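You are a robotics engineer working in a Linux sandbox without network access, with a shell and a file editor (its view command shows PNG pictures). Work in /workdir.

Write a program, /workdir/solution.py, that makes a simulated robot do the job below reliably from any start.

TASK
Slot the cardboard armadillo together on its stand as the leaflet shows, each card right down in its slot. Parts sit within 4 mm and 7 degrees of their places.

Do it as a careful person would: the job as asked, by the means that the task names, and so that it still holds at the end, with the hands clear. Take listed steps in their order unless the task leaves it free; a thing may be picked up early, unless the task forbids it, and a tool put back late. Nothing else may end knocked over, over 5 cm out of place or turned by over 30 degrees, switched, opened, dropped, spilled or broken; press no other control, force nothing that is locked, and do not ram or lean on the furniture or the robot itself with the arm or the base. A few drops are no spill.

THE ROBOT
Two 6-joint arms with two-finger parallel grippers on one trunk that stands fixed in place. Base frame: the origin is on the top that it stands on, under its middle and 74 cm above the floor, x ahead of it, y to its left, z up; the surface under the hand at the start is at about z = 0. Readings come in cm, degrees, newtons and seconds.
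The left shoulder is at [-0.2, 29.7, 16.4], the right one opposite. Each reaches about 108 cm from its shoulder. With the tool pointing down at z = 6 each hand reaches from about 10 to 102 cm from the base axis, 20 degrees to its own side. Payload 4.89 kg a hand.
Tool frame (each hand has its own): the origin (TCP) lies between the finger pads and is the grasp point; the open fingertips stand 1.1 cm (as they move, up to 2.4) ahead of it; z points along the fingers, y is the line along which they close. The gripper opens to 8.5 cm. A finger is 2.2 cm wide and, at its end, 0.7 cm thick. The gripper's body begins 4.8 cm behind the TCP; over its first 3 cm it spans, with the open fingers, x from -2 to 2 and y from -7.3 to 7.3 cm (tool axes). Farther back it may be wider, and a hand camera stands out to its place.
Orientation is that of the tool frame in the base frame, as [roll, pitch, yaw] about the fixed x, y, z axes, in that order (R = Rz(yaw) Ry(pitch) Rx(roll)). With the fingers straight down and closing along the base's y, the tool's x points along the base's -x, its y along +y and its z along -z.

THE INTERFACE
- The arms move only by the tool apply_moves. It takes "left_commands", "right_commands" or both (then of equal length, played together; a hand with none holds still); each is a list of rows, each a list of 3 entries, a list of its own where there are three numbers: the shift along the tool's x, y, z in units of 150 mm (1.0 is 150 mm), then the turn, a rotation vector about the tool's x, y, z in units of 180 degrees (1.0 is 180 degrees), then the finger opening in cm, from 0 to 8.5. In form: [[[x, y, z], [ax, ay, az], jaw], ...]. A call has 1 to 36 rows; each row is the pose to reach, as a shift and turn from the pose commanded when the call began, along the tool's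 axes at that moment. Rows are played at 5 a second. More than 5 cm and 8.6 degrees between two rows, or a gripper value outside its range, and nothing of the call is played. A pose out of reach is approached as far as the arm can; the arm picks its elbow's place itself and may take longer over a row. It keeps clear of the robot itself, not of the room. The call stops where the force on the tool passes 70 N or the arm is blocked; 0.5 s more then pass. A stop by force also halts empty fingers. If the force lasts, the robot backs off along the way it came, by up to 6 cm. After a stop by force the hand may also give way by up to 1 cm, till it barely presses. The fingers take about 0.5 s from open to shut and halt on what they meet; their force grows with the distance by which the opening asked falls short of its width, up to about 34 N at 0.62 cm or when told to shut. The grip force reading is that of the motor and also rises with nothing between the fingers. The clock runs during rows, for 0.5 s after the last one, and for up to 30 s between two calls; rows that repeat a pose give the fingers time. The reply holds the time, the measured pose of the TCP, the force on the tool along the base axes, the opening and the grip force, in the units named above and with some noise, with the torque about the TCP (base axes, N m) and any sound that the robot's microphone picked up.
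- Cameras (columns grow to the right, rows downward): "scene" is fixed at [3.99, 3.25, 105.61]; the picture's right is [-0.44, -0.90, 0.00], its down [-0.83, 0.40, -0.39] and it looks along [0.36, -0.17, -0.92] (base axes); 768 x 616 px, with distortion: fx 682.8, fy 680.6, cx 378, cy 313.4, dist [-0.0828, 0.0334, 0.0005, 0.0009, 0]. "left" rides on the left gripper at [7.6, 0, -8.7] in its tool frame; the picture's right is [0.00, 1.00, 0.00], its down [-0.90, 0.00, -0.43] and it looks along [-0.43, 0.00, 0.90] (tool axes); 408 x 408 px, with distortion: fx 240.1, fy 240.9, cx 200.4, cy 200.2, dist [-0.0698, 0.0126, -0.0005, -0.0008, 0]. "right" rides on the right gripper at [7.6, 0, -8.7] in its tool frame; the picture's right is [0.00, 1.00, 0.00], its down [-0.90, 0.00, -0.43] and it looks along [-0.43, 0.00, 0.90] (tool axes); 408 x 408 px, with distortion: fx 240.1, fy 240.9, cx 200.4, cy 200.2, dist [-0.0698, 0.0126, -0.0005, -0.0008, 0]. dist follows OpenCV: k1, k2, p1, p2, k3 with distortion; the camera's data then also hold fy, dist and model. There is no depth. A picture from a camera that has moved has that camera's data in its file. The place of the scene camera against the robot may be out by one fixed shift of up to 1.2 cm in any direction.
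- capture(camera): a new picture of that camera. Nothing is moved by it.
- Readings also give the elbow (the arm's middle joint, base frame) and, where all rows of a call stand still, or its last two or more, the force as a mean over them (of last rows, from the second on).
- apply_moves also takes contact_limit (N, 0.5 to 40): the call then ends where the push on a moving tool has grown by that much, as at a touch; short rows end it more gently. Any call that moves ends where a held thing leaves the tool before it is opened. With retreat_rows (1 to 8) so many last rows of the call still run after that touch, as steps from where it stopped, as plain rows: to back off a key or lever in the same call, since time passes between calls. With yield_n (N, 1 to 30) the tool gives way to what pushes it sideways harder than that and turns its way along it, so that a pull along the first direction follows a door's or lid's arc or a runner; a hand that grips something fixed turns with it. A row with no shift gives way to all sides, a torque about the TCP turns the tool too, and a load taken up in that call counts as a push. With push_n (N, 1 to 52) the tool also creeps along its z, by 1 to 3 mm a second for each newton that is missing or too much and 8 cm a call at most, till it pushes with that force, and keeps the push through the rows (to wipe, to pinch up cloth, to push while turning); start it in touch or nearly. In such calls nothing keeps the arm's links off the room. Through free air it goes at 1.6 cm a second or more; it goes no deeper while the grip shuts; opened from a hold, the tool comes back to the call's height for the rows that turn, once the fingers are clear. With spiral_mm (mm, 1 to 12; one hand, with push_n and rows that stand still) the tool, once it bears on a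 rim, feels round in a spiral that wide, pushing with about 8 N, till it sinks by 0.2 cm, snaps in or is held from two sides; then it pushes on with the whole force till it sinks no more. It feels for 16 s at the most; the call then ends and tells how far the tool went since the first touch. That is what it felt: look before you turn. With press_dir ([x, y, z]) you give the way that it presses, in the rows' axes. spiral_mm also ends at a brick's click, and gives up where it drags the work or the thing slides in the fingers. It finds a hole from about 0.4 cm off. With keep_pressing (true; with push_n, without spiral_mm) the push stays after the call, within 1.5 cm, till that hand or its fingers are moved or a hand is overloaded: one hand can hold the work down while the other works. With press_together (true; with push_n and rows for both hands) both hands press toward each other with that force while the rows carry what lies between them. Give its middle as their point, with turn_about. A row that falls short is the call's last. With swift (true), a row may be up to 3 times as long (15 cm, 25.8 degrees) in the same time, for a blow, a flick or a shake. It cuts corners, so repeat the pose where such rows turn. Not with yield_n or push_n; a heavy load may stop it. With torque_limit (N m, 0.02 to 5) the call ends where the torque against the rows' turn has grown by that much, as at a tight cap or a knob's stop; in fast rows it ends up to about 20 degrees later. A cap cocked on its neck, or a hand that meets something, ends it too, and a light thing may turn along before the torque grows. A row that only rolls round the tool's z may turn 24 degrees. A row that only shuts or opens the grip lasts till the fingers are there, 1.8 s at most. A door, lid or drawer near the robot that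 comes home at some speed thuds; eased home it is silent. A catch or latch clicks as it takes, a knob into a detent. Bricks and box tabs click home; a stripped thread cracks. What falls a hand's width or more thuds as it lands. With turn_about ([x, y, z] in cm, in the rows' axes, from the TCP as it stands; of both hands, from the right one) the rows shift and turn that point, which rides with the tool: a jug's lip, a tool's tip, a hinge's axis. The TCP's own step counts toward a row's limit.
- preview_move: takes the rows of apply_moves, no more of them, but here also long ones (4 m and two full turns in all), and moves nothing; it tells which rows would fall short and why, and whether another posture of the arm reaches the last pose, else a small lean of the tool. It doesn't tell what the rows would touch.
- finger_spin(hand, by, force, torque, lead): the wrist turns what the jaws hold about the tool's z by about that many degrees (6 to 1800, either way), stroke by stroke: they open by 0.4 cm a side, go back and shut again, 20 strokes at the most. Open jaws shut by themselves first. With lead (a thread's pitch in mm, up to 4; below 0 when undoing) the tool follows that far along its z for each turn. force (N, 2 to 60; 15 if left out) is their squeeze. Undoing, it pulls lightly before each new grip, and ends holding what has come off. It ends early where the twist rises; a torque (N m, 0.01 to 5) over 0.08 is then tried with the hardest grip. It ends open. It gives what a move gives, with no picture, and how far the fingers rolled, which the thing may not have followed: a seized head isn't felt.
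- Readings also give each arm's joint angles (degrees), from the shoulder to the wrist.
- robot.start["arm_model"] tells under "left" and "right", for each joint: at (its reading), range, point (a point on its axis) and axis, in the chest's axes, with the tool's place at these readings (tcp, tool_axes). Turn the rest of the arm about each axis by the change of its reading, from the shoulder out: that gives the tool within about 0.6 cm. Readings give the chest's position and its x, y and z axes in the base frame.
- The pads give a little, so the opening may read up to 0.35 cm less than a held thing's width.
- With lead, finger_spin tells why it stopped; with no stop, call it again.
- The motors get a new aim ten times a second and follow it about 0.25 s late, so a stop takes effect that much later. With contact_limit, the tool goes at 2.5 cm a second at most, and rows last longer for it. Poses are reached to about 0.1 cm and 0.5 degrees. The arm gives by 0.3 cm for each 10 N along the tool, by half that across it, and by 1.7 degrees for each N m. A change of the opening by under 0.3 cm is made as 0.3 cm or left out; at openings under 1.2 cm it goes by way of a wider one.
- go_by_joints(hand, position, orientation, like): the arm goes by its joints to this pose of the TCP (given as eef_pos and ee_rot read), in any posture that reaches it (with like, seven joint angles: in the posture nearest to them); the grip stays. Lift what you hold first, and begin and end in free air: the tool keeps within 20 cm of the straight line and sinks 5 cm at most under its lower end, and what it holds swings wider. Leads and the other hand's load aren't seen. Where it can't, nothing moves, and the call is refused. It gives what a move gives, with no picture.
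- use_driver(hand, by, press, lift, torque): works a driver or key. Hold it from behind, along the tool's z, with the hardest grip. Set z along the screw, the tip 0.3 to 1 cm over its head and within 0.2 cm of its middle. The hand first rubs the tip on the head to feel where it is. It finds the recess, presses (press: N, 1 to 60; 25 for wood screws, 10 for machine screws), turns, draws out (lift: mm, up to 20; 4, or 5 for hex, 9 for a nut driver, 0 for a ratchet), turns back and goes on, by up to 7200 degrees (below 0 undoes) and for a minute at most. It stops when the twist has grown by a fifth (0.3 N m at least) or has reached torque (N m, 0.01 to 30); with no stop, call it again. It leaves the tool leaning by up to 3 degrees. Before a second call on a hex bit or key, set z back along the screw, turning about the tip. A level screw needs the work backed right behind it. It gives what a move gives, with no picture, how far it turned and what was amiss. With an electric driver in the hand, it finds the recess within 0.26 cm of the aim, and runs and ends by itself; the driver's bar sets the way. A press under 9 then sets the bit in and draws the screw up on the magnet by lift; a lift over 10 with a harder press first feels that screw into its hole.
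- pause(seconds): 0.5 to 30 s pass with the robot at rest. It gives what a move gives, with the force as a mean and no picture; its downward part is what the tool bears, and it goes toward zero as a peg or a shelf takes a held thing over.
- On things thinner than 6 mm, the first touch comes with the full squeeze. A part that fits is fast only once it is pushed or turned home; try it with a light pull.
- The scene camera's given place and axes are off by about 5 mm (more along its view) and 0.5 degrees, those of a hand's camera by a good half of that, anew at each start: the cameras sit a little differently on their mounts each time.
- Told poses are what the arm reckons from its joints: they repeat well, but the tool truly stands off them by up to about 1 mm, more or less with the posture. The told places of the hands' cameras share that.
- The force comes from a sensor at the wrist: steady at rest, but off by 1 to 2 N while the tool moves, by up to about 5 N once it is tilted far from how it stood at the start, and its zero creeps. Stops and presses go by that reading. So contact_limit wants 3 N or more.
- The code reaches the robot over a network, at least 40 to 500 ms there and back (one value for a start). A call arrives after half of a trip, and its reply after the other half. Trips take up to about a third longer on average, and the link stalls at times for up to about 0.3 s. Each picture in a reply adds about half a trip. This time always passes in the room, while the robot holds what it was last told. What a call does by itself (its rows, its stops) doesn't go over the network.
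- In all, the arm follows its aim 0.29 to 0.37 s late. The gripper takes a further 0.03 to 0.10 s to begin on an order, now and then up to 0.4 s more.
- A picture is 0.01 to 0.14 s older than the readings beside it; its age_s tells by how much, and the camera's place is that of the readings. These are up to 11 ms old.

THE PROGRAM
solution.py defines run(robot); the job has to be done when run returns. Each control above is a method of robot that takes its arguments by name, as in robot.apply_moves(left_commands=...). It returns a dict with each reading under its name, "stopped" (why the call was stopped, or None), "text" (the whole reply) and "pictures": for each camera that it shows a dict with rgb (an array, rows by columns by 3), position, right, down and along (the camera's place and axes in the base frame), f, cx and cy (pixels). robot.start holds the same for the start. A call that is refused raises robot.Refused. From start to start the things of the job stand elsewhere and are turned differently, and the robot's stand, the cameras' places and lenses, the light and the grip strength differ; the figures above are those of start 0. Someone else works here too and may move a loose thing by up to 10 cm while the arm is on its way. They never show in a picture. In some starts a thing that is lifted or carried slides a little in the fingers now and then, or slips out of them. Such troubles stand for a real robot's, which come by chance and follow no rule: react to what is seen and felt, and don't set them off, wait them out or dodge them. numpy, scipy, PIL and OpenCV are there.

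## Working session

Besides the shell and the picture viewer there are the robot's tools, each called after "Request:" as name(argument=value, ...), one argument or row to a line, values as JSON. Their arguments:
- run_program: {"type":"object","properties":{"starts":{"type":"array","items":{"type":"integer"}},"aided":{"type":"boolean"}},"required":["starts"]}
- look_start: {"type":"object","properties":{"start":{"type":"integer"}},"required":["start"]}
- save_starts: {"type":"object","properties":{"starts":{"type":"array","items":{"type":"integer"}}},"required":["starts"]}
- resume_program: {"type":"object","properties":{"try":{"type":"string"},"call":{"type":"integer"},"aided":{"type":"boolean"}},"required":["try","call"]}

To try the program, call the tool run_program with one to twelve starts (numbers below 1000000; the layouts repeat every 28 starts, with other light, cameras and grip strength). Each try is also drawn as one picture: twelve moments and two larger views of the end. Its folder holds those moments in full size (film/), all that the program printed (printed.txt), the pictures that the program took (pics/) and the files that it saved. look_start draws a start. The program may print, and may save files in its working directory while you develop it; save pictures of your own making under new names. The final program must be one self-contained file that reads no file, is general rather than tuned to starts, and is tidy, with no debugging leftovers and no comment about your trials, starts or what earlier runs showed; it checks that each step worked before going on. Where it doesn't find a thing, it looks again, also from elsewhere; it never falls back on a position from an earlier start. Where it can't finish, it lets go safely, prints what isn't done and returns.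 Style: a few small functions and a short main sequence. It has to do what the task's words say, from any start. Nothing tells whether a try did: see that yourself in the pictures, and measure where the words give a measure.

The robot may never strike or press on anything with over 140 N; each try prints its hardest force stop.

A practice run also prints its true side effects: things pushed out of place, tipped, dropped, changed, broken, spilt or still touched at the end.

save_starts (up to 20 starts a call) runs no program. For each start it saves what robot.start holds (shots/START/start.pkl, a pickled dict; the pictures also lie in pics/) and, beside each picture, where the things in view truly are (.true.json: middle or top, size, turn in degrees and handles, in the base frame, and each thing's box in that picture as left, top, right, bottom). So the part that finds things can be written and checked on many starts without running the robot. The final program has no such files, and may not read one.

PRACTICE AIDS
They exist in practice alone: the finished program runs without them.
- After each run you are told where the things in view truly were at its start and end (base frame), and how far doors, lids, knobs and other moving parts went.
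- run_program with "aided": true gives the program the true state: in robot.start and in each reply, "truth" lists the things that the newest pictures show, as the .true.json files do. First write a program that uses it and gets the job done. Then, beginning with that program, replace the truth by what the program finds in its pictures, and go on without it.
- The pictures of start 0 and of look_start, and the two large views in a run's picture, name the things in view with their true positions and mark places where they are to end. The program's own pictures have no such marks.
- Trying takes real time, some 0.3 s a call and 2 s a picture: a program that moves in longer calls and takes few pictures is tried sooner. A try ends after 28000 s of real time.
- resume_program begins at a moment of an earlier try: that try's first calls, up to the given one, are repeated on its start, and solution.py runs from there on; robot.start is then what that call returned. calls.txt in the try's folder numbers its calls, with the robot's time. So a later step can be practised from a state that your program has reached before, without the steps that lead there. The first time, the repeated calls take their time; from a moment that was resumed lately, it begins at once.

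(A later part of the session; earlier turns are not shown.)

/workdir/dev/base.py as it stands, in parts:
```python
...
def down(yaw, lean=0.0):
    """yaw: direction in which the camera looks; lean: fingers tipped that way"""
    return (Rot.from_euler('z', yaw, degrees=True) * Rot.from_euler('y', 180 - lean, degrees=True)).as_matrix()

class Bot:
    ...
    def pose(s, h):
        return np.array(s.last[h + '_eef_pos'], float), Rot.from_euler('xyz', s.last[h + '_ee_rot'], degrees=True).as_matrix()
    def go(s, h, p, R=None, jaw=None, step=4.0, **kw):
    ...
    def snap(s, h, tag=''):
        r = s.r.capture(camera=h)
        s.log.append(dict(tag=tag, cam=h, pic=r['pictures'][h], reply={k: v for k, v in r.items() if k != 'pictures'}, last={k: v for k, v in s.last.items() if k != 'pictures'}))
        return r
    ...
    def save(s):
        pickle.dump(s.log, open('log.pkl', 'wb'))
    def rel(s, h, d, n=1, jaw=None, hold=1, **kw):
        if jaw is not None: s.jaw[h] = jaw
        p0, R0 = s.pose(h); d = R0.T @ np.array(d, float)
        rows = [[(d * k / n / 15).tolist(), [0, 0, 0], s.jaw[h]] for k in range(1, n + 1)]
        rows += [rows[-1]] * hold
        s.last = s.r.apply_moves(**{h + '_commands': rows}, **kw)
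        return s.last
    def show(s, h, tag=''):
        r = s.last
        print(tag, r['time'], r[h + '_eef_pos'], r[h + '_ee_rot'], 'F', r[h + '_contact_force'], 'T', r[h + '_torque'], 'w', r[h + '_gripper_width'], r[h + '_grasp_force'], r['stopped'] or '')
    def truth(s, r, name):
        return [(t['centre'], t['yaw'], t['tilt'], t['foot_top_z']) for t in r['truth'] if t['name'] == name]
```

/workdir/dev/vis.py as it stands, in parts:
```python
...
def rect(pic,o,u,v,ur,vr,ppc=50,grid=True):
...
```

Request:
resume_program(
  try="006_start1",
  call=215,
  aided=true,
)

```text
start 1: the program ran to its end; ended at 393 s after 17 calls; force stops 0; side effects: ar band0 is still touched; ar band1 is still touched; picture: runs/007_start1/film.png
truly, at the start (base frame, cm): slotted stand middle [35.3, 0.9, 1.2], turned 4.0 degrees; leg card middle [44.0, 25.0, 4.0], turned -90.0 degrees; leg card middle [44.0, 19.5, 4.0], turned -90.0 degrees; small gold band middle [46.7, -20.6, 3.7], turned -92.0 degrees; small silver band middle [32.5, -24.9, 4.4], turned -92.0 degrees; large gold band middle [46.3, -30.2, 4.8], turned -92.0 degrees; large silver band middle [32.3, -29.7, 5.0], turned -92.0 degrees; large gold band middle [32.1, -34.5, 4.8], turned -92.0 degrees; small silver band middle [32.7, -20.1, 4.4], turned -92.0 degrees; small gold band middle [46.5, -25.4, 3.7], turned -92.0 degrees; ear card middle [32.0, 25.0, 3.9], turned -90.0 degrees; black tail ring middle [32.0, 19.5, 2.9], turned -90.0 degrees; long body card middle [37.9, 31.0, 4.3], turned -180.0 degrees; armadillo leaflet middle [66.2, -1.8, 13.3], turned -90.0 degrees; band board middle [39.4, -27.6, 1.0], turned -92.0 degrees; body board middle [38.0, 25.0, 1.0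], turned -90.0 degrees
truly, at the end (base frame, cm): slotted stand middle [35.3, 0.9, 1.2], turned 4.0 degrees; leg card middle [39.2, 1.2, 4.4], turned -176.0 degrees; leg card middle [31.3, 0.6, 4.4], turned -176.0 degrees; small gold band middle [43.4, 1.5, 10.4], turned -176.0 degrees; small silver band middle [41.4, 1.4, 9.0], turned -176.0 degrees; large gold band middle [38.8, 1.2, 9.5], turned -176.0 degrees; large silver band middle [36.3, 1.0, 10.1], turned -176.0 degrees; large gold band middle [33.7, 0.8, 10.6], turned -176.0 degrees; small silver band middle [31.1, 0.6, 10.9], turned -175.0 degrees; small gold band middle [46.5, -25.4, 3.7], turned -92.0 degrees; ear card middle [32.0, 25.0, 3.9], turned -90.0 degrees; black tail ring middle [32.0, 19.5, 2.9], turned -90.0 degrees; long body card middle [36.0, 1.0, 9.0], turned -176.0 degrees; body board middle [38.0, 25.0, 1.0], turned -90.0 degrees; armadillo leaflet middle [66.2, -1.8, 13.3], turned -90.0 degrees; band board middle [39.4, -27.6, 1.0], turned -92.0 degrees
 375.3 [43.04, 1.46, 19.85] [180.0, 0.0, 93.8] F [0.2, -0.5, 0.7] T [0.05, 0.01, 0.02] w 0.52 29.7 
 380.2 [42.4, 10.28, 16.43] [180.0, 50.2, 94.2] F [-0.7, 0.6, 0.4] T [-0.01, -0.05, 0.06] w 8.52 0.1 
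in 384.1 [43.12, 1.42, 15.58] [179.9, 0.0, 93.8] F [1.6, -0.2, 2.6] T [-0.01, -0.01, 0.01] w 0.52 29.6 
([43.1, 1.5, 11.4], -176.0, 0, [8.3, 14.5]) [([35.4, 0.9, 8.7], -176.0, 6, [3.4, 14.1])] ([40.8, 1.3, 9.2], -175.0, 3, [5.5, 13.0])
in 385.5 [43.15, 1.44, 15.38] [179.9, 0.0, 93.8] F [1.7, -0.2, 3.0] T [0.0, 0.02, 0.02] w 0.52 29.4 
([43.1, 1.5, 11.2], -176.0, 0, [8.1, 14.3]) [([35.5, 0.9, 8.8], -176.0, 7, [3.2, 14.4])] ([40.9, 1.3, 9.2], -176.0, 4, [5.4, 13.0])
in 386.9 [43.12, 1.44, 15.02] [179.9, -0.1, 93.8] F [1.3, -0.4, 2.8] T [0.02, -0.05, -0.01] w 0.52 28.6 
([43.1, 1.5, 10.8], -176.0, 0, [7.7, 13.9]) [([35.6, 0.9, 8.8], -175.0, 8, [3.0, 14.7])] ([41.0, 1.3, 9.2], -175.0, 5, [5.4, 13.0])
in 388.4 [43.17, 1.48, 14.76] [179.9, 0.0, 93.8] F [1.4, -0.4, 2.7] T [0.0, 0.01, 0.0] w 0.52 29.9 
([43.1, 1.5, 10.6], -176.0, 0, [7.5, 13.7]) [([35.7, 0.9, 8.9], -175.0, 9, [2.8, 15.0])] ([41.1, 1.4, 9.2], -175.0, 6, [5.4, 12.9])
in 389.8 [43.2, 1.42, 14.65] [179.6, -0.1, 93.8] F [3.7, -0.2, 7.1] T [0.02, -0.02, 0.03] w 0.52 29.4 
([43.2, 1.5, 10.5], -176.0, 1, [7.4, 13.6]) [([35.8, 0.9, 9.0], -176.0, 10, [2.7, 15.3])] ([41.3, 1.3, 9.1], -176.0, 7, [5.4, 12.9])
in 391.3 [43.26, 1.45, 14.62] [179.4, 0.0, 93.8] F [4.9, -1.0, 12.2] T [0.0, 0.12, 0.01] w 0.52 30.0 
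([43.3, 1.5, 10.4], -176.0, 1, [7.3, 13.5]) [([35.9, 0.9, 9.0], -176.0, 11, [2.6, 15.5])] ([41.3, 1.4, 9.1], -176.0, 7, [5.3, 12.9])
in 392.7 [43.37, 1.46, 14.54] [179.4, -0.1, 93.8] F [6.1, -0.6, 16.7] T [-0.03, -0.08, 0.03] w 0.52 29.2 
([43.4, 1.5, 10.4], -176.0, 1, [7.3, 13.5]) [([36.0, 1.0, 9.0], -176.0, 11, [2.5, 15.6])] ([41.4, 1.4, 9.0], -176.0, 8, [5.3, 12.8])
```

```bash
cd /workdir; awk '$2>147 && $2<165' runs/006_start1/calls.txt; cat dev/base.py > solution.py; cat >> solution.py <<'E'

def run(robot):
    b = Bot(robot); h = 'right'; b.jaw[h] = 0
    b.show(h); p0, R0 = b.pose(h)
    u = np.array([np.cos(.07), np.sin(.07), 0]); v = np.array([-u[1], u[0], 0])
    for du, dv in ((0, 0), (0, 0.12), (0, -0.12), (0.15, 0), (0, 0.25)):
        c = np.array([35.33, 0.9, 0]) + du * u + dv * v
        b.go(h, c + [0, 0, 22.3], R0); b.go(h, c + [0, 0, 22.3], R0)
        out = []
        for i in range(16):
            r = b.rel(h, [0, 0, -0.5], n=2, hold=3)
            p = np.array(r[h + '_eef_pos']); F = np.array(r[h + '_contact_force'])
            out.append('%.2f:%.1f(%.1f,%.1f)' % (p[2] - 9.8, F[2], F @ u, F @ v))
            if F[2] > 9: break
        print(du, dv, np.round([(p - c) @ u, (p - c) @ v], 2), ' '.join(out))
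        r = b.snap(h); print(b.truth(r, 'large silver band'), b.truth(r, 'long body card'), b.truth(r, 'slotted stand'))
        out = []
        for i in range(4):
            r = b.rel(h, [0, 0, 2], n=4, hold=3); out.append(r[h + '_contact_force'][2])
        r = b.snap(h); print('  up', out, b.truth(r, 'long body card'))
        if b.truth(r, 'long body card')[0][0][2] > 9: break
E
```

```text
93 148.9 s apply_moves
94 150.0 s apply_moves
95 151.2 s apply_moves
96 151.2 s capture
97 158.2 s apply_moves
98 163.8 s apply_moves
```

Request:
resume_program(
  try="006_start1",
  call=96,
  aided=true,
)

```text
start 1: the program ran to its end; ended at 173 s after 14 calls; force stops 0; side effects: ar band3 is still touched; picture: runs/008_start1/film.png
truly, at the start (base frame, cm): slotted stand middle [35.3, 0.9, 1.2], turned 4.0 degrees; leg card middle [44.0, 25.0, 4.0], turned -90.0 degrees; leg card middle [44.0, 19.5, 4.0], turned -90.0 degrees; small gold band middle [46.7, -20.6, 3.7], turned -92.0 degrees; small silver band middle [32.5, -24.9, 4.4], turned -92.0 degrees; large gold band middle [46.3, -30.2, 4.8], turned -92.0 degrees; large silver band middle [32.3, -29.7, 5.0], turned -92.0 degrees; large gold band middle [32.1, -34.5, 4.8], turned -92.0 degrees; small silver band middle [32.7, -20.1, 4.4], turned -92.0 degrees; small gold band middle [46.5, -25.4, 3.7], turned -92.0 degrees; ear card middle [32.0, 25.0, 3.9], turned -90.0 degrees; black tail ring middle [32.0, 19.5, 2.9], turned -90.0 degrees; long body card middle [37.9, 31.0, 4.3], turned -180.0 degrees; armadillo leaflet middle [66.2, -1.8, 13.3], turned -90.0 degrees; band board middle [39.4, -27.6, 1.0], turned -92.0 degrees; body board middle [38.0, 25.0, 1.0], turned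 -90.0 degrees
truly, at the end (base frame, cm): slotted stand middle [35.3, 0.9, 1.2], turned 4.0 degrees; leg card middle [39.2, 1.1, 4.4], turned -176.0 degrees; leg card middle [31.4, 0.6, 4.4], turned -176.0 degrees; small gold band middle [46.7, -20.6, 3.7], turned -92.0 degrees; small silver band middle [32.5, -24.9, 4.4], turned -92.0 degrees; large gold band middle [46.3, -30.2, 4.8], turned -92.0 degrees; large silver band middle [35.3, 1.0, 21.9], turned -176.0 degrees; large gold band middle [32.1, -34.5, 4.8], turned -92.0 degrees; small silver band middle [32.7, -20.1, 4.4], turned -92.0 degrees; small gold band middle [46.5, -25.4, 3.7], turned -92.0 degrees; ear card middle [32.0, 25.0, 3.9], turned -90.0 degrees; black tail ring middle [32.0, 19.5, 2.9], turned -90.0 degrees; long body card middle [35.3, 0.8, 15.6], turned -176.0 degrees; body board middle [38.0, 25.0, 1.0], turned -90.0 degrees; armadillo leaflet middle [66.2, -1.8, 13.3], turned -90.0 degrees; band board middle [39.4, -27.6, 1.0], turned -92.0 degrees
 151.2 [35.31, 0.86, 22.31] [179.9, -0.3, 94.0] F [0.4, -0.2, 0.1] T [0.01, 0.06, 0.0] w 0.52 29.7 
0 0 [0.07 0.13] 12.00:0.3(0.6,-0.2) 11.57:1.8(0.1,-0.2) 11.10:3.0(0.5,-0.2) 10.53:3.0(0.6,-0.2) 10.18:3.7(-0.0,-0.4) 10.15:16.8(-0.5,-1.0)
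[([35.4, 1.2, 14.5], -176.0, 0, [10.1, 18.9])] [([35.3, 0.9, 8.3], -176.0, 0, [4.5, 12.0])] [([35.3, 0.9, 1.2], 4.0, 0, [0.0, 2.4])]
  up [-0.4, -0.4, -0.4, -0.8] [([35.3, 0.8, 15.6], -176.0, 0, [11.8, 19.4])]
```

```bash
cd /workdir; cat dev/base.py > solution.py; cat >> solution.py <<'E'

def run(robot):
    b = Bot(robot)
    b.go('left', [36, 18, 32], down(0)); T = b.snap('left')['truth']
    b.go('left', [36, 38, 32], down(0))
    b.go('right', [36, -26, 32], down(0)); T = b.snap('right')['truth']
    known = {}
    def watch(h, tag, held=None):
        r = b.last; p, R = b.pose(h)
        for t in r['truth']:
            if t['name'] in ('slotted stand', 'band board', 'body board', 'armadillo leaflet'):
                v = (t['centre'], t['yaw'])
                if t['name'] in known and known[t['name']] != v: print('MOVED', tag, r['time'], t['name'], known[t['name']], v)
                known[t['name']] = v
        if held:
            c = [t for t in r['truth'] if t['name'] == held]
            if not c: print('lost', held); return
            t = min(c, key=lambda t: np.linalg.norm(np.array(t['centre']) - p))
            o = R.T @ (np.array(t['centre']) - p)
            if held not in known: known[held] = o
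            if np.abs(o - known[held]).max() > 0.17 or t['tilt'] > 1: print('SLID', tag, r['time'], held, known[held].round(2), o.round(2), t['tilt'], r[h + '_gripper_width'], r['stopped']); known[held] = o
    def find(name, k=0):
        c = [t for t in b.last['truth'] if t['name'] == name and t['centre'][2] < 5.2 and abs(t['foot_top_z'][0] - 0.6) < 0.1]
        return sorted(c, key=lambda t: t['centre'][1])[k]
    b.go('right', [36, -48, 32], down(0))
    plan = [('leg card', 3.9, 'left'), ('leg card', -3.9, 'left'), ('long body card', 0, 'left'), ('large silver band', None, 'right'),
            ('small silver band', None, 'left'), ('small gold band', None, 'left'), ('black tail ring', None, 'right'), ('ear card', None, 'right')]
    for name, s, h in plan:
        sg = 1 if h == 'left' else -1
        t = find(name); c = np.array(t['centre'][:2])
        b.go(h, [*c, 26], down(0), jaw=2.0); b.snap(h); watch(h, 'above ' + name)
        t = find(name); c = np.array(t['centre'][:2]); yaw = (t['yaw'] + 45) % 90 - 45; top = t['foot_top_z'][1]
        z = top + 1.1 if 'ear' not in name else top - 1.0
        if 'leg' in name or 'body' in name: z = top + 0.4
        b.go(h, [*c, z + 4], down(yaw)); watch(h, 'near ' + name); b.go(h, [*c, z], down(yaw)); b.go(h, [*c, z], down(yaw))
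        if np.linalg.norm(b.pose(h)[0] - [*c, z]) > 0.3: print('UNREACHED', name, c, b.last['text']); break
        watch(h, 'at ' + name)
        known.pop(name, None)
        b.rel(h, [0, 0, 0], jaw=0, hold=3); watch(h, 'shut', name); b.snap(h, name + ' grip')
        if s is None and sg * c[1] < 0: print(name, c, b.last[h + '_joint angles'], b.last[h + '_elbow'])
        b.rel(h, [0, 0, 2], n=2); watch(h, 'lift', name); b.go(h, [*c, 26], down(yaw)); watch(h, 'up', name)
        b.go(h, [38, 4 * sg, 26], down(0)); watch(h, 'carry', name); b.snap(h, name + ' carry')
        if s is None:
            b.go(h, [*c, 26], down(yaw)); watch(h, 'back', name); q = c; y = yaw; z0 = z + 2
        else:
            st = [t for t in b.last['truth'] if t['name'] == 'slotted stand'][0]; th = (st['yaw'] + 90) % 180 - 90
            q = np.array(st['centre'][:2]) + s * np.array([np.cos(np.radians(th)), np.sin(np.radians(th))])
            y = th if 'body' in name else th % 180 - 90
            z0 = {'leg card': 2.7, 'long body card': 8.1}[name] + z - 0.6
            b.go(h, [*q, 26], down(y)); watch(h, 'turn', name)
        b.go(h, [*q, z0], down(y)); b.go(h, [*q, z0], down(y)); watch(h, 'over', name); b.snap(h, name + ' over')
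        r = b.rel(h, [0, 0, -4], n=20, contact_limit=7); watch(h, 'in', name)
        print(name, 'fell', round(z0 - r[h + '_eef_pos'][2], 2), 'grip', r[h + '_grasp_force'])
        b.rel(h, [0, 0, 0], jaw=1.6, hold=3)
        b.rel(h, [0, 0, 12], n=4); watch(h, 'left')
        b.go(h, [36, 44 * sg, 30], down(0))
    b.save()
E
```

```text
(no output)
```

Request:
run_program(
  starts=[3,5,10,15,16,21],
  aided=true,
)

```text
start 3: the program ran to its end; ended at 157 s after 87 calls; force stops 0; side effects: none; picture: runs/009_start3/film.png
truly, at the start (base frame, cm): slotted stand middle [35.7, -17.6, 1.2], turned -160.0 degrees; leg card middle [44.0, 11.6, 4.0], turned -89.0 degrees; leg card middle [44.0, 6.1, 4.0], turned -89.0 degrees; small gold band middle [47.2, -32.1, 3.7], turned -91.0 degrees; small silver band middle [33.1, -36.6, 4.4], turned -91.0 degrees; large gold band middle [47.0, -41.7, 4.8], turned -91.0 degrees; large silver band middle [33.0, -41.4, 5.0], turned -91.0 degrees; large gold band middle [32.9, -46.2, 4.8], turned -91.0 degrees; small silver band middle [33.2, -31.8, 4.4], turned -91.0 degrees; small gold band middle [47.1, -36.9, 3.7], turned -91.0 degrees; ear card middle [32.0, 11.5, 3.9], turned -89.0 degrees; black tail ring middle [32.0, 6.0, 2.9], turned -89.0 degrees; long body card middle [37.8, 17.6, 4.3], turned -179.0 degrees; armadillo leaflet middle [66.0, -12.0, 13.3], turned -90.0 degrees; yellow duster middle [29.2, -72.8, 1.5], its own corners [[38.6, -79.1, 0.1], [35.9, -64.0, 2.0], [19.4, -68.0, 0.1], [26.9, -83.4, 0.1]], 30% lying open; body board middle [38.0, 11.6, 1.0], turned -89.0 degrees
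truly, at the end (base frame, cm): slotted stand middle [35.7, -17.6, 1.2], turned -160.0 degrees; leg card middle [32.1, -18.9, 4.4], turned -160.0 degrees; leg card middle [39.4, -16.3, 4.4], turned -160.0 degrees; small gold band middle [47.2, -32.1, 3.7], turned -91.0 degrees; small silver band middle [33.1, -36.6, 4.4], turned -91.0 degrees; large gold band middle [47.0, -41.7, 4.8], turned -91.0 degrees; large silver band middle [33.0, -41.4, 5.0], turned -91.0 degrees; large gold band middle [32.9, -46.2, 4.8], turned -91.0 degrees; small silver band middle [33.2, -31.8, 4.4], turned -91.0 degrees; small gold band middle [47.1, -36.9, 3.7], turned -91.0 degrees; ear card middle [32.0, 11.5, 3.9], turned -90.0 degrees; black tail ring middle [32.0, 6.0, 2.9], turned -90.0 degrees; long body card middle [35.7, -17.6, 8.3], turned -160.0 degrees; band board middle [40.1, -39.2, 1.0], turned -91.0 degrees; yellow duster middle [29.2, -72.8, 1.5], its own corners [[38.6, -79.1, 0.1], [35.9, -64.0, 2.0], [19.4, -68.0, 0.1], [26.9, -83.4, 0.1]], 30% lying open; armadillo leaflet middle [66.0, -12.0, 13.3], turned -90.0 degrees
MOVED lift 24.0 body board ([38.0, 11.6, 1.0], -89.0) ([38.0, 11.5, 1.0], -90.0)
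leg card fell 1.69 grip 34.8
leg card fell 1.69 grip 35.6
long body card fell 3.49 grip 35.4
large silver band fell 2.0 grip 34.5
UNREACHED small silver band [ 33.1 -36.6] time: 156.9
left_eef_pos: [33.23, -33.32, 25.59]
left_ee_rot: [-179.9, -0.1, -179.9]
left_contact_force: [0.1, -0.3, -0.5]
left_torque: [0.03, 0.02, 0.01]
left_gripper_width: 1.99
left_grasp_force: 0.2
left_joint angles: [60.5, 44.6, 0.0, 40.8, 85.5, 89.9, 60.6]
left_elbow: [20.08, 15.68, 46.68]
left hand out of reach, approached as far as the arm can: row 1 (row 1: the arm would meet the other arm; short by 3.3 cm and 0.0 degrees)
right_eef_pos: [36.04, -44.04, 30.01]
right_ee_rot: [179.7, -0.1, 179.7]
right_contact_force: [-0.5, 0.3, 0.2]
right_torque: [-0.04, -0.07, 0.01]
right_gripper_width: 1.6
right_grasp_force: 0.1
right_joint angles: [-30.5, -31.4, 0.0, 119.1, 87.5, 89.8, -30.2]
right_elbow: [-12.71, -30.2, 52.7]
left joints allow a turn about the tool's z of: [230.0, -110.0]
chest position: [-0.0, -0.0, 16.38]
chest axes: [[1.0, 0.0, 0.0], [0.0, 1.0, 0.0], [0.0, 0.0, 1.0]]

start 5: the program ran to its end; ended at 274 s after 158 calls; force stops 0; side effects: none; picture: runs/009_start5/film.png
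truly, at the start (base frame, cm): slotted stand middle [41.9, -0.7, 1.2], turned -33.0 degrees; leg card middle [43.9, 29.7, 4.0], turned -89.0 degrees; leg card middle [44.0, 24.2, 4.0], turned -89.0 degrees; small gold band middle [47.4, -19.1, 3.7], turned -96.0 degrees; small silver band middle [33.0, -22.5, 4.4], turned -96.0 degrees; large gold band middle [46.5, -28.6, 4.8], turned -96.0 degrees; large silver band middle [32.5, -27.3, 5.0], turned -96.0 degrees; large gold band middle [32.1, -32.0, 4.8], turned -96.0 degrees; small silver band middle [33.5, -17.7, 4.4], turned -96.0 degrees; small gold band middle [46.9, -23.8, 3.7], turned -96.0 degrees; ear card middle [31.9, 29.5, 3.9], turned -89.0 degrees; black tail ring middle [32.0, 24.0, 2.9], turned -89.0 degrees; long body card middle [37.7, 35.6, 4.3], turned -179.0 degrees; armadillo leaflet middle [66.0, 3.8, 13.3], turned -89.0 degrees; body board middle [37.9, 29.6, 1.0], turned -89.0 degrees; band board middle [39.7, -25.5, 1.0], turned -96.0 degrees
truly, at the end (base frame, cm): slotted stand middle [41.9, -0.7, 1.2], turned -33.0 degrees; leg card middle [38.6, 1.4, 4.4], turned -33.0 degrees; leg card middle [45.2, -2.8, 4.4], turned -33.0 degrees; small gold band middle [47.4, -19.1, 3.7], turned -96.0 degrees; small silver band middle [33.2, -23.7, 5.4], turned -96.0 degrees; large gold band middle [46.4, -28.9, 4.8], turned -96.0 degrees; large silver band middle [32.5, -27.3, 5.0], turned -96.0 degrees; large gold band middle [32.1, -32.1, 4.8], turned -96.0 degrees; small silver band middle [33.5, -17.7, 4.4], turned -96.0 degrees; small gold band middle [46.7, -26.1, 3.8], turned -96.0 degrees; ear card middle [31.9, 29.5, 3.9], turned -89.0 degrees; black tail ring middle [32.0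, 24.1, 2.9], turned -89.0 degrees; long body card middle [41.8, -0.7, 8.3], turned 147.0 degrees; yellow duster middle [29.2, -57.8, 1.5], its own corners [[38.6, -64.1, 0.1], [35.9, -49.0, 2.0], [19.4, -53.0, 0.1], [26.9, -68.4, 0.1]], 30% lying open; body board middle [37.9, 29.6, 1.0], turned -89.0 degrees; red painting t-shirt middle [36.9, 63.7, 3.2], its own corners (two of the hem, then the upper outer ends) [[36.4, 71.6, 0.1], [37.4, 64.4, 0.1], [27.1, 58.8, 0.1], [44.6, 69.2, 0.1]], the middle of its top edge [34.7, 55.4, 0.5], 21% lying open
leg card fell 1.69 grip 26.4
leg card fell 1.66 grip 26.4
long body card fell 3.52 grip 27.3
MOVED lift 114.9 band board ([39.7, -25.5, 1.0], -96.0) ([39.7, -25.6, 1.0], -96.0)
large silver band fell 2.03 grip 26.5
small silver band [ 33.  -22.5] [56.2, 34.2, 0.0, 83.2, 117.3, 89.9, 50.3] [18.69, 21.71, 51.51]
small silver band fell 0.58 grip 26.7
small gold band [ 46.9 -23.8] [48.2, 44.9, 0.0, 66.5, 111.0, 90.0, 41.9] [25.48, 19.21, 46.5]
small gold band fell 0.55 grip 27.0
black tail ring [32. 24.] [57.6, 37.4, 0.0, 82.7, 120.0, 89.9, 56.6] [19.2, -19.81, 50.2]
black tail ring fell 2.0 grip 26.6
ear card [31.9 29.5] [59.9, 43.8, 0.0, 71.3, 115.0, 89.7, 58.8] [20.21, -16.21, 47.09]
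ear card fell 2.01 grip 26.6

start 10: the program ran to its end; ended at 149 s after 87 calls; force stops 0; side effects: none; picture: runs/009_start10/film.png
truly, at the start (base frame, cm): slotted stand middle [38.3, -17.9, 1.2], turned 37.0 degrees; leg card middle [44.0, 15.0, 4.0], turned -90.0 degrees; leg card middle [44.0, 9.5, 4.0], turned -90.0 degrees; small gold band middle [45.8, -33.2, 3.7], turned -88.0 degrees; small silver band middle [31.9, -38.4, 4.4], turned -88.0 degrees; large gold band middle [46.0, -42.8, 4.8], turned -88.0 degrees; large silver band middle [32.1, -43.2, 5.0], turned -88.0 degrees; large gold band middle [32.2, -48.0, 4.8], turned -88.0 degrees; small silver band middle [31.8, -33.6, 4.4], turned -88.0 degrees; small gold band middle [45.9, -38.0, 3.7], turned -88.0 degrees; ear card middle [32.0, 15.0, 3.9], turned -90.0 degrees; black tail ring middle [32.0, 9.5, 2.9], turned -90.0 degrees; long body card middle [37.9, 21.0, 4.3], turned -180.0 degrees; armadillo leaflet middle [66.7, -7.1, 13.3], turned -90.0 degrees; body board middle [38.0, 15.0, 1.0], turned -90.0 degrees; band board middle [39.0, -40.6, 1.0], turned -88.0 degrees
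truly, at the end (base frame, cm): slotted stand middle [38.3, -17.9, 1.2], turned 37.0 degrees; leg card middle [35.2, -20.2, 4.4], turned -143.0 degrees; leg card middle [41.4, -15.6, 4.4], turned -143.0 degrees; small gold band middle [45.8, -33.2, 3.7], turned -88.0 degrees; small silver band middle [31.9, -38.4, 4.4], turned -88.0 degrees; large gold band middle [46.0, -42.8, 4.8], turned -88.0 degrees; large silver band middle [32.0, -43.3, 5.0], turned -88.0 degrees; large gold band middle [32.2, -48.0, 4.8], turned -88.0 degrees; small silver band middle [31.8, -33.6, 4.4], turned -88.0 degrees; small gold band middle [45.9, -38.0, 3.7], turned -88.0 degrees; ear card middle [32.0, 15.0, 3.9], turned -90.0 degrees; black tail ring middle [32.0, 9.5, 2.9], turned -90.0 degrees; long body card middle [38.2, -18.0, 8.3], turned -143.0 degrees; band board middle [39.0, -40.6, 1.0], turned -88.0 degrees; yellow duster middle [29.2, -72.8, 1.5], its own corners [[38.6, -79.1, 0.1], [35.9, -64.0, 2.0], [19.4, -68.0, 0.1], [26.9, -83.4, 0.1]], 30% lying open
leg card fell 1.65 grip 40.1
leg card fell 0.21 grip 39.6
long body card fell 3.43 grip 40.5
large silver band fell 1.99 grip 39.6
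UNREACHED small silver band [ 31.9 -38.4] time: 148.9
left_eef_pos: [32.24, -32.65, 26.33]
left_ee_rot: [-179.9, -0.2, 179.9]
left_contact_force: [0.2, 0.1, 0.6]
left_torque: [0.0, 0.06, 0.01]
left_gripper_width: 2.0
left_grasp_force: 0.0
left_joint angles: [60.8, 42.8, 0.0, 42.9, 85.7, 89.8, 60.7]
left_elbow: [19.5, 16.51, 47.59]
left hand out of reach, approached as far as the arm can: row 1 (row 1: the arm would meet the other arm; short by 3.6 cm and 0.0 degrees)
right_eef_pos: [36.07, -44.0, 29.92]
right_ee_rot: [179.8, 0.0, 179.9]
right_contact_force: [-0.3, 0.1, -0.4]
right_torque: [-0.04, -0.02, 0.0]
right_gripper_width: 1.59
right_grasp_force: 0.0
right_joint angles: [-30.4, -31.5, 0.0, 119.3, 87.7, 89.8, -30.2]
right_elbow: [-12.81, -30.21, 52.71]
left joints allow a turn about the tool's z of: [230.0, -110.0]
chest position: [0.01, 0.0, 16.4]
chest axes: [[1.0, 0.0, 0.0], [0.0, 1.0, 0.0], [0.0, 0.0, 1.0]]

start 15: the program ran to its end; ended at 136 s after 87 calls; force stops 0; side effects: none; picture: runs/009_start15/film.png
truly, at the start (base frame, cm): slotted stand middle [33.4, -14.3, 1.2], turned -74.0 degrees; leg card middle [38.7, 15.1, 4.0], turned -92.0 degrees; leg card middle [38.5, 9.6, 4.0], turned -92.0 degrees; small gold band middle [39.1, -31.0, 3.7], turned -78.0 degrees; small silver band middle [26.5, -38.7, 4.4], turned -78.0 degrees; large gold band middle [41.2, -40.4, 4.8], turned -78.0 degrees; large silver band middle [27.5, -43.4, 5.0], turned -78.0 degrees; large gold band middle [28.5, -48.1, 4.8], turned -78.0 degrees; small silver band middle [25.4, -34.0, 4.4], turned -78.0 degrees; small gold band middle [40.1, -35.7, 3.7], turned -78.0 degrees; ear card middle [26.7, 15.6, 3.9], turned -92.0 degrees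; black tail ring middle [26.5, 10.1, 2.9], turned -92.0 degrees; long body card middle [32.9, 21.3, 4.3], turned 178.0 degrees; yellow duster middle [24.2, -72.8, 1.5], its own corners [[33.6, -79.1, 0.1], [30.9, -64.0, 2.0], [14.4, -68.0, 0.1], [21.9, -83.4, 0.1]], 30% lying open; armadillo leaflet middle [61.0, -12.0, 13.3], turned -90.0 degrees; body board middle [32.7, 15.3, 1.0], turned -92.0 degrees
truly, at the end (base frame, cm): slotted stand middle [33.4, -14.3, 1.2], turned -74.0 degrees; leg card middle [32.4, -10.6, 4.4], turned -74.0 degrees; leg card middle [34.5, -18.1, 4.4], turned -74.0 degrees; small gold band middle [39.1, -31.0, 3.7], turned -78.0 degrees; small silver band middle [26.5, -38.7, 4.4], turned -78.0 degrees; large gold band middle [41.2, -40.4, 4.8], turned -78.0 degrees; large silver band middle [27.6, -43.4, 5.0], turned -78.0 degrees; large gold band middle [28.5, -48.1, 4.8], turned -78.0 degrees; small silver band middle [25.4, -34.0, 4.4], turned -78.0 degrees; small gold band middle [40.1, -35.7, 3.7], turned -78.0 degrees; long body card middle [33.4, -14.2, 8.3], turned 106.0 degrees; band board middle [33.8, -39.5, 1.0], turned -78.0 degrees; armadillo leaflet middle [61.0, -12.0, 13.3], turned -90.0 degrees; yellow duster middle [24.2, -72.8, 1.5], its own corners [[33.6, -79.1, 0.1], [30.9, -64.0, 2.0], [14.4, -68.0, 0.1], [21.9, -83.4, 0.1]], 30% lying open
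leg card fell 1.69 grip 26.6
leg card fell 1.63 grip 26.2
long body card fell 3.47 grip 26.4
large silver band fell 1.97 grip 25.6
UNREACHED small silver band [ 26.5 -38.7] time: 136.3
left_eef_pos: [27.47, -30.07, 26.38]
left_ee_rot: [-180.0, -0.2, -180.0]
left_contact_force: [0.0, 0.3, -0.3]
left_torque: [-0.03, -0.01, 0.02]
left_gripper_width: 1.99
left_grasp_force: 0.0
left_joint angles: [63.1, 35.7, 0.0, 54.8, 90.4, 89.8, 63.1]
left_elbow: [16.61, 19.6, 50.91]
left hand out of reach, approached as far as the arm can: row 1 (row 1: the arm would meet the other arm; short by 3.9 cm and 2.0 degrees)
right_eef_pos: [36.03, -43.93, 29.99]
right_ee_rot: [-179.9, -0.1, -179.8]
right_contact_force: [0.8, 0.2, 0.4]
right_torque: [-0.03, 0.11, -0.01]
right_gripper_width: 1.6
right_grasp_force: 0.1
right_joint angles: [-30.0, -31.5, 0.0, 119.2, 87.7, 90.1, -30.2]
right_elbow: [-12.9, -30.31, 52.59]
left joints allow a turn about the tool's z of: [230.0, -110.0]
chest position: [0.0, 0.01, 16.4]
chest axes: [[1.0, 0.0, 0.0], [0.0, 1.0, 0.0], [0.0, 0.0, 1.0]]

start 16: the program ran to its end; ended at 103 s after 68 calls; force stops 0; side effects: none; picture: runs/009_start16/film.png
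truly, at the start (base frame, cm): slotted stand middle [29.5, 0.8, 1.2], turned -163.0 degrees; leg card middle [34.0, 20.0, 4.0], turned -90.0 degrees; leg card middle [34.0, 14.5, 4.0], turned -90.0 degrees; small gold band middle [34.7, -27.9, 3.7], turned -88.0 degrees; small silver band middle [20.9, -33.2, 4.4], turned -88.0 degrees; large gold band middle [35.0, -37.5, 4.8], turned -88.0 degrees; large silver band middle [21.0, -38.0, 5.0], turned -88.0 degrees; large gold band middle [21.2, -42.8, 4.8], turned -88.0 degrees; small silver band middle [20.7, -28.4, 4.4], turned -88.0 degrees; small gold band middle [34.9, -32.7, 3.7], turned -88.0 degrees; ear card middle [22.0, 20.0, 3.9], turned -90.0 degrees; black tail ring middle [22.0, 14.5, 2.9], turned -90.0 degrees; long body card middle [27.9, 26.0, 4.3], turned 180.0 degrees; armadillo leaflet middle [55.1, -7.8, 13.3], turned -91.0 degrees; band board middle [27.9, -35.3, 1.0], turned -88.0 degrees
truly, at the end (base frame, cm): slotted stand middle [29.5, 0.8, 1.2], turned -163.0 degrees; leg card middle [25.8, -0.3, 4.4], turned -163.0 degrees; leg card middle [33.3, 2.0, 4.4], turned -163.0 degrees; small gold band middle [34.7, -27.9, 3.7], turned -88.0 degrees; small silver band middle [20.9, -33.2, 4.4], turned -88.0 degrees; large gold band middle [35.0, -37.5, 4.8], turned -88.0 degrees; large silver band middle [21.0, -38.0, 5.0], turned -88.0 degrees; large gold band middle [21.2, -42.8, 4.8], turned -88.0 degrees; small silver band middle [20.7, -28.4, 4.4], turned -88.0 degrees; small gold band middle [34.9, -32.7, 3.7], turned -88.0 degrees; ear card middle [22.0, 20.0, 3.9], turned -90.0 degrees; black tail ring middle [22.0, 14.5, 2.9], turned -90.0 degrees; long body card middle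 [29.5, 0.8, 8.3], turned -163.0 degrees; band board middle [27.9, -35.3, 1.0], turned -88.0 degrees; red painting t-shirt middle [26.9, 53.7, 3.2], its own corners (two of the hem, then the upper outer ends) [[26.4, 61.6, 0.1], [27.4, 54.4, 0.1], [17.1, 48.8, 0.1], [34.6, 59.2, 0.1]], the middle of its top edge [24.7, 45.4, 0.5], 21% lying open; yellow duster middle [19.2, -67.8, 1.5], its own corners [[28.6, -74.1, 0.1], [25.9, -59.1, 2.0], [9.4, -63.0, 0.1], [16.9, -78.4, 0.1]], 30% lying open
leg card fell 1.65 grip 35.0
leg card fell 1.71 grip 35.3
long body card fell 3.49 grip 35.0
UNREACHED large silver band [ 21. -38.] time: 102.9
left_eef_pos: [36.08, 43.97, 30.04]
left_ee_rot: [-179.9, -0.1, -179.9]
left_contact_force: [-0.2, -0.2, 0.1]
left_torque: [0.02, -0.06, -0.01]
left_gripper_width: 1.61
left_grasp_force: 0.0
left_joint angles: [-30.2, -31.4, 0.0, 119.1, 87.6, 90.0, -30.0]
left_elbow: [-12.81, 30.3, 52.7]
right_eef_pos: [25.04, -40.66, 26.83]
right_ee_rot: [180.0, -0.1, -180.0]
right_contact_force: [0.4, -0.1, 0.5]
right_torque: [0.01, 0.05, 0.0]
right_gripper_width: 1.99
right_grasp_force: 0.1
right_joint angles: [-40.5, -53.9, 0.0, 129.7, 75.7, 90.0, -40.5]
right_elbow: [-19.72, -19.2, 41.4]
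right hand out of reach, approached as far as the arm can: row 1 (row 1: the arm would meet the robot's body; short by 3.2 cm and 0.0 degrees)
right joints allow a turn about the tool's z of: [210.0, -130.0]
chest position: [0.01, -0.0, 16.39]
chest axes: [[1.0, 0.0, 0.0], [0.0, 1.0, 0.0], [0.0, 0.0, 1.0]]

start 21: the program ran to its end; ended at 108 s after 68 calls; force stops 0; side effects: none; picture: runs/009_start21/film.png
truly, at the start (base frame, cm): slotted stand middle [26.2, -8.8, 1.2], turned -81.0 degrees; leg card middle [32.9, 17.9, 4.0], turned -99.0 degrees; leg card middle [32.0, 12.4, 4.0], turned -99.0 degrees; small gold band middle [36.9, -26.4, 3.7], turned -92.0 degrees; small silver band middle [22.7, -30.6, 4.4], turned -92.0 degrees; large gold band middle [36.5, -36.0, 4.8], turned -92.0 degrees; large silver band middle [22.5, -35.4, 5.0], turned -92.0 degrees; large gold band middle [22.3, -40.2, 4.8], turned -92.0 degrees; small silver band middle [22.9, -25.8, 4.4], turned -92.0 degrees; small gold band middle [36.7, -31.2, 3.7], turned -92.0 degrees; ear card middle [21.1, 19.8, 3.9], turned -99.0 degrees; black tail ring middle [20.2, 14.4, 2.9], turned -99.0 degrees; long body card middle [27.9, 24.8, 4.3], turned 171.0 degrees; armadillo leaflet middle [56.0, -7.0, 13.3], turned -90.0 degrees; band board middle [29.6, -33.3, 1.0], turned -92.0 degrees; body board middle [27.0, 18.8, 1.0], turned -99.0 degrees
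truly, at the end (base frame, cm): slotted stand middle [26.2, -8.8, 1.2], turned -81.0 degrees; leg card middle [25.6, -4.9, 4.4], turned -81.0 degrees; leg card middle [26.8, -12.6, 4.4], turned -81.0 degrees; small gold band middle [36.9, -26.4, 3.7], turned -92.0 degrees; small silver band middle [22.7, -30.6, 4.4], turned -92.0 degrees; large gold band middle [36.5, -36.0, 4.8], turned -92.0 degrees; large silver band middle [22.5, -35.4, 5.0], turned -92.0 degrees; large gold band middle [22.3, -40.2, 4.8], turned -92.0 degrees; small silver band middle [22.9, -25.8, 4.4], turned -92.0 degrees; small gold band middle [36.7, -31.2, 3.7], turned -92.0 degrees; ear card middle [21.1, 19.8, 3.9], turned -99.0 degrees; black tail ring middle [20.2, 14.4, 2.9], turned -99.0 degrees; long body card middle [26.2, -8.7, 8.3], turned 99.0 degrees; band board middle [29.6, -33.3, 1.0], turned -92.0 degrees; red painting t-shirt middle [26.9, 53.7, 3.2], its own corners (two of the hem, then the upper outer ends) [[26.4, 61.6, 0.1], [27.4, 54.4, 0.1], [17.1, 48.8, 0.1], [34.6, 59.2, 0.1]], the middle of its top edge [24.7, 45.4, 0.5], 21% lying open; yellow duster middle [19.2, -67.8, 1.5], its own corners [[28.6, -74.1, 0.1], [25.9, -59.0, 2.0], [9.4, -63.0, 0.1], [16.9, -78.4, 0.1]], 30% lying open
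leg card fell 1.71 grip 29.1
leg card fell 1.73 grip 30.0
MOVED lift 79.6 body board ([27.0, 18.8, 1.0], -99.0) ([27.0, 18.9, 1.0], -99.0)
long body card fell 3.59 grip 28.4
UNREACHED large silver band [ 22.5 -35.4] time: 108.1
left_eef_pos: [36.01, 43.98, 29.96]
left_ee_rot: [-180.0, 0.1, 179.9]
left_contact_force: [-0.2, -0.2, -0.1]
left_torque: [0.04, -0.02, 0.0]
left_gripper_width: 1.58
left_grasp_force: 0.1
left_joint angles: [-30.3, -31.7, 0.0, 119.4, 87.8, 90.0, -30.4]
left_elbow: [-12.9, 30.09, 52.62]
right_eef_pos: [22.54, -35.4, 15.14]
right_ee_rot: [180.0, -0.4, 178.4]
right_contact_force: [-0.4, -0.1, 0.6]
right_torque: [0.02, -0.08, 0.01]
right_gripper_width: 2.05
right_grasp_force: 0.0
right_joint angles: [-26.7, -61.0, 0.0, 147.5, 86.1, 90.2, -25.1]
right_elbow: [-26.91, -24.7, 36.99]
right hand out of reach, approached as far as the arm can: row 1 (row 1: the arm would meet the robot's body; short by 2.4 cm and 0.0 degrees)
right joints allow a turn about the tool's z of: [0.0, 0.0]
chest position: [0.0, 0.01, 16.39]
chest axes: [[1.0, 0.0, 0.0], [0.0, 1.0, 0.0], [0.0, 0.0, 1.0]]
```

```bash
cd /workdir; python3 - <<'E'
import sys; sys.path.insert(0,'dev')
from vis import *; from mont import mont
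P=lambda s:pickle.load(open(f'shots/{s}/start.pkl','rb'))['pictures']['scene']
a=rect(P(7),[0,0,0],[1,0,0],[0,0,1],(-40,30),(-5,115),6,False)
b=rect(P(17),[0,0,0],[1,0,0],[0,0,1],(-40,30),(-5,115),6,False)
c=rect(P(3),[0,0,0],[1,0,0],[0,0,1],(-40,30),(-5,115),6,False)
for im in (a,b,c):
    for x in range(-40,30,10): cv2.line(im,((x+40)*6,0),((x+40)*6,720),(0,0,255) if x==0 else (255,255,0),1)
    for z in range(0,115,10): cv2.line(im,(0,(115-z)*6),(420,(115-z)*6),(0,0,255) if z==0 else (255,255,0),1)
cv2.imwrite('view/a.png',np.hstack([a,b,c]))
E
cat dev/base.py > solution.py; cat >> solution.py <<'E'

def run(robot):
    b = Bot(robot)
    for h, y in (('left', 14), ('right', -24)):
        p, R = b.pose(h); b.go(h, [p[0] - 4, p[1], 35], down(0))
        b.go(h, [35, y, 35], down(0))
    T = b.snap('left', 'survey')['truth'] + b.snap('right', 'survey')['truth']
    c = [t for t in T if t['name'] == 'slotted stand'][0]['centre']
    for h, o, sg in (('left', 'right', 1), ('right', 'left', -1)):
        b.go(o, [40, -44 * sg, 36], down(0))
        for yaw, z in ((0, 26), (80, 26), (-80, 26), (-170 * sg, 26)):
            b.go(h, [c[0], c[1], z], down(yaw)); b.snap(h, 'stand')
        b.go(h, [c[0], c[1], 26], down(-90 * sg))
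        for dy, z in ((0, 13), (12 * sg, 20)):
            b.go(h, [c[0] + 2, c[1] + dy, z], down(0)); b.snap(h, 'stand')
        t = [t for t in T if t['name'] in (('long body card',) if h == 'left' else ('band board',))][0]['centre']
        b.go(h, [t[0] + 4, t[1] - (6 if h == 'left' else 0), 24], down(0)); b.snap(h, 'board')
        b.go(h, [40, 44 * sg, 36], down(0))
    b.save()
E
```

```text
(no output)
```

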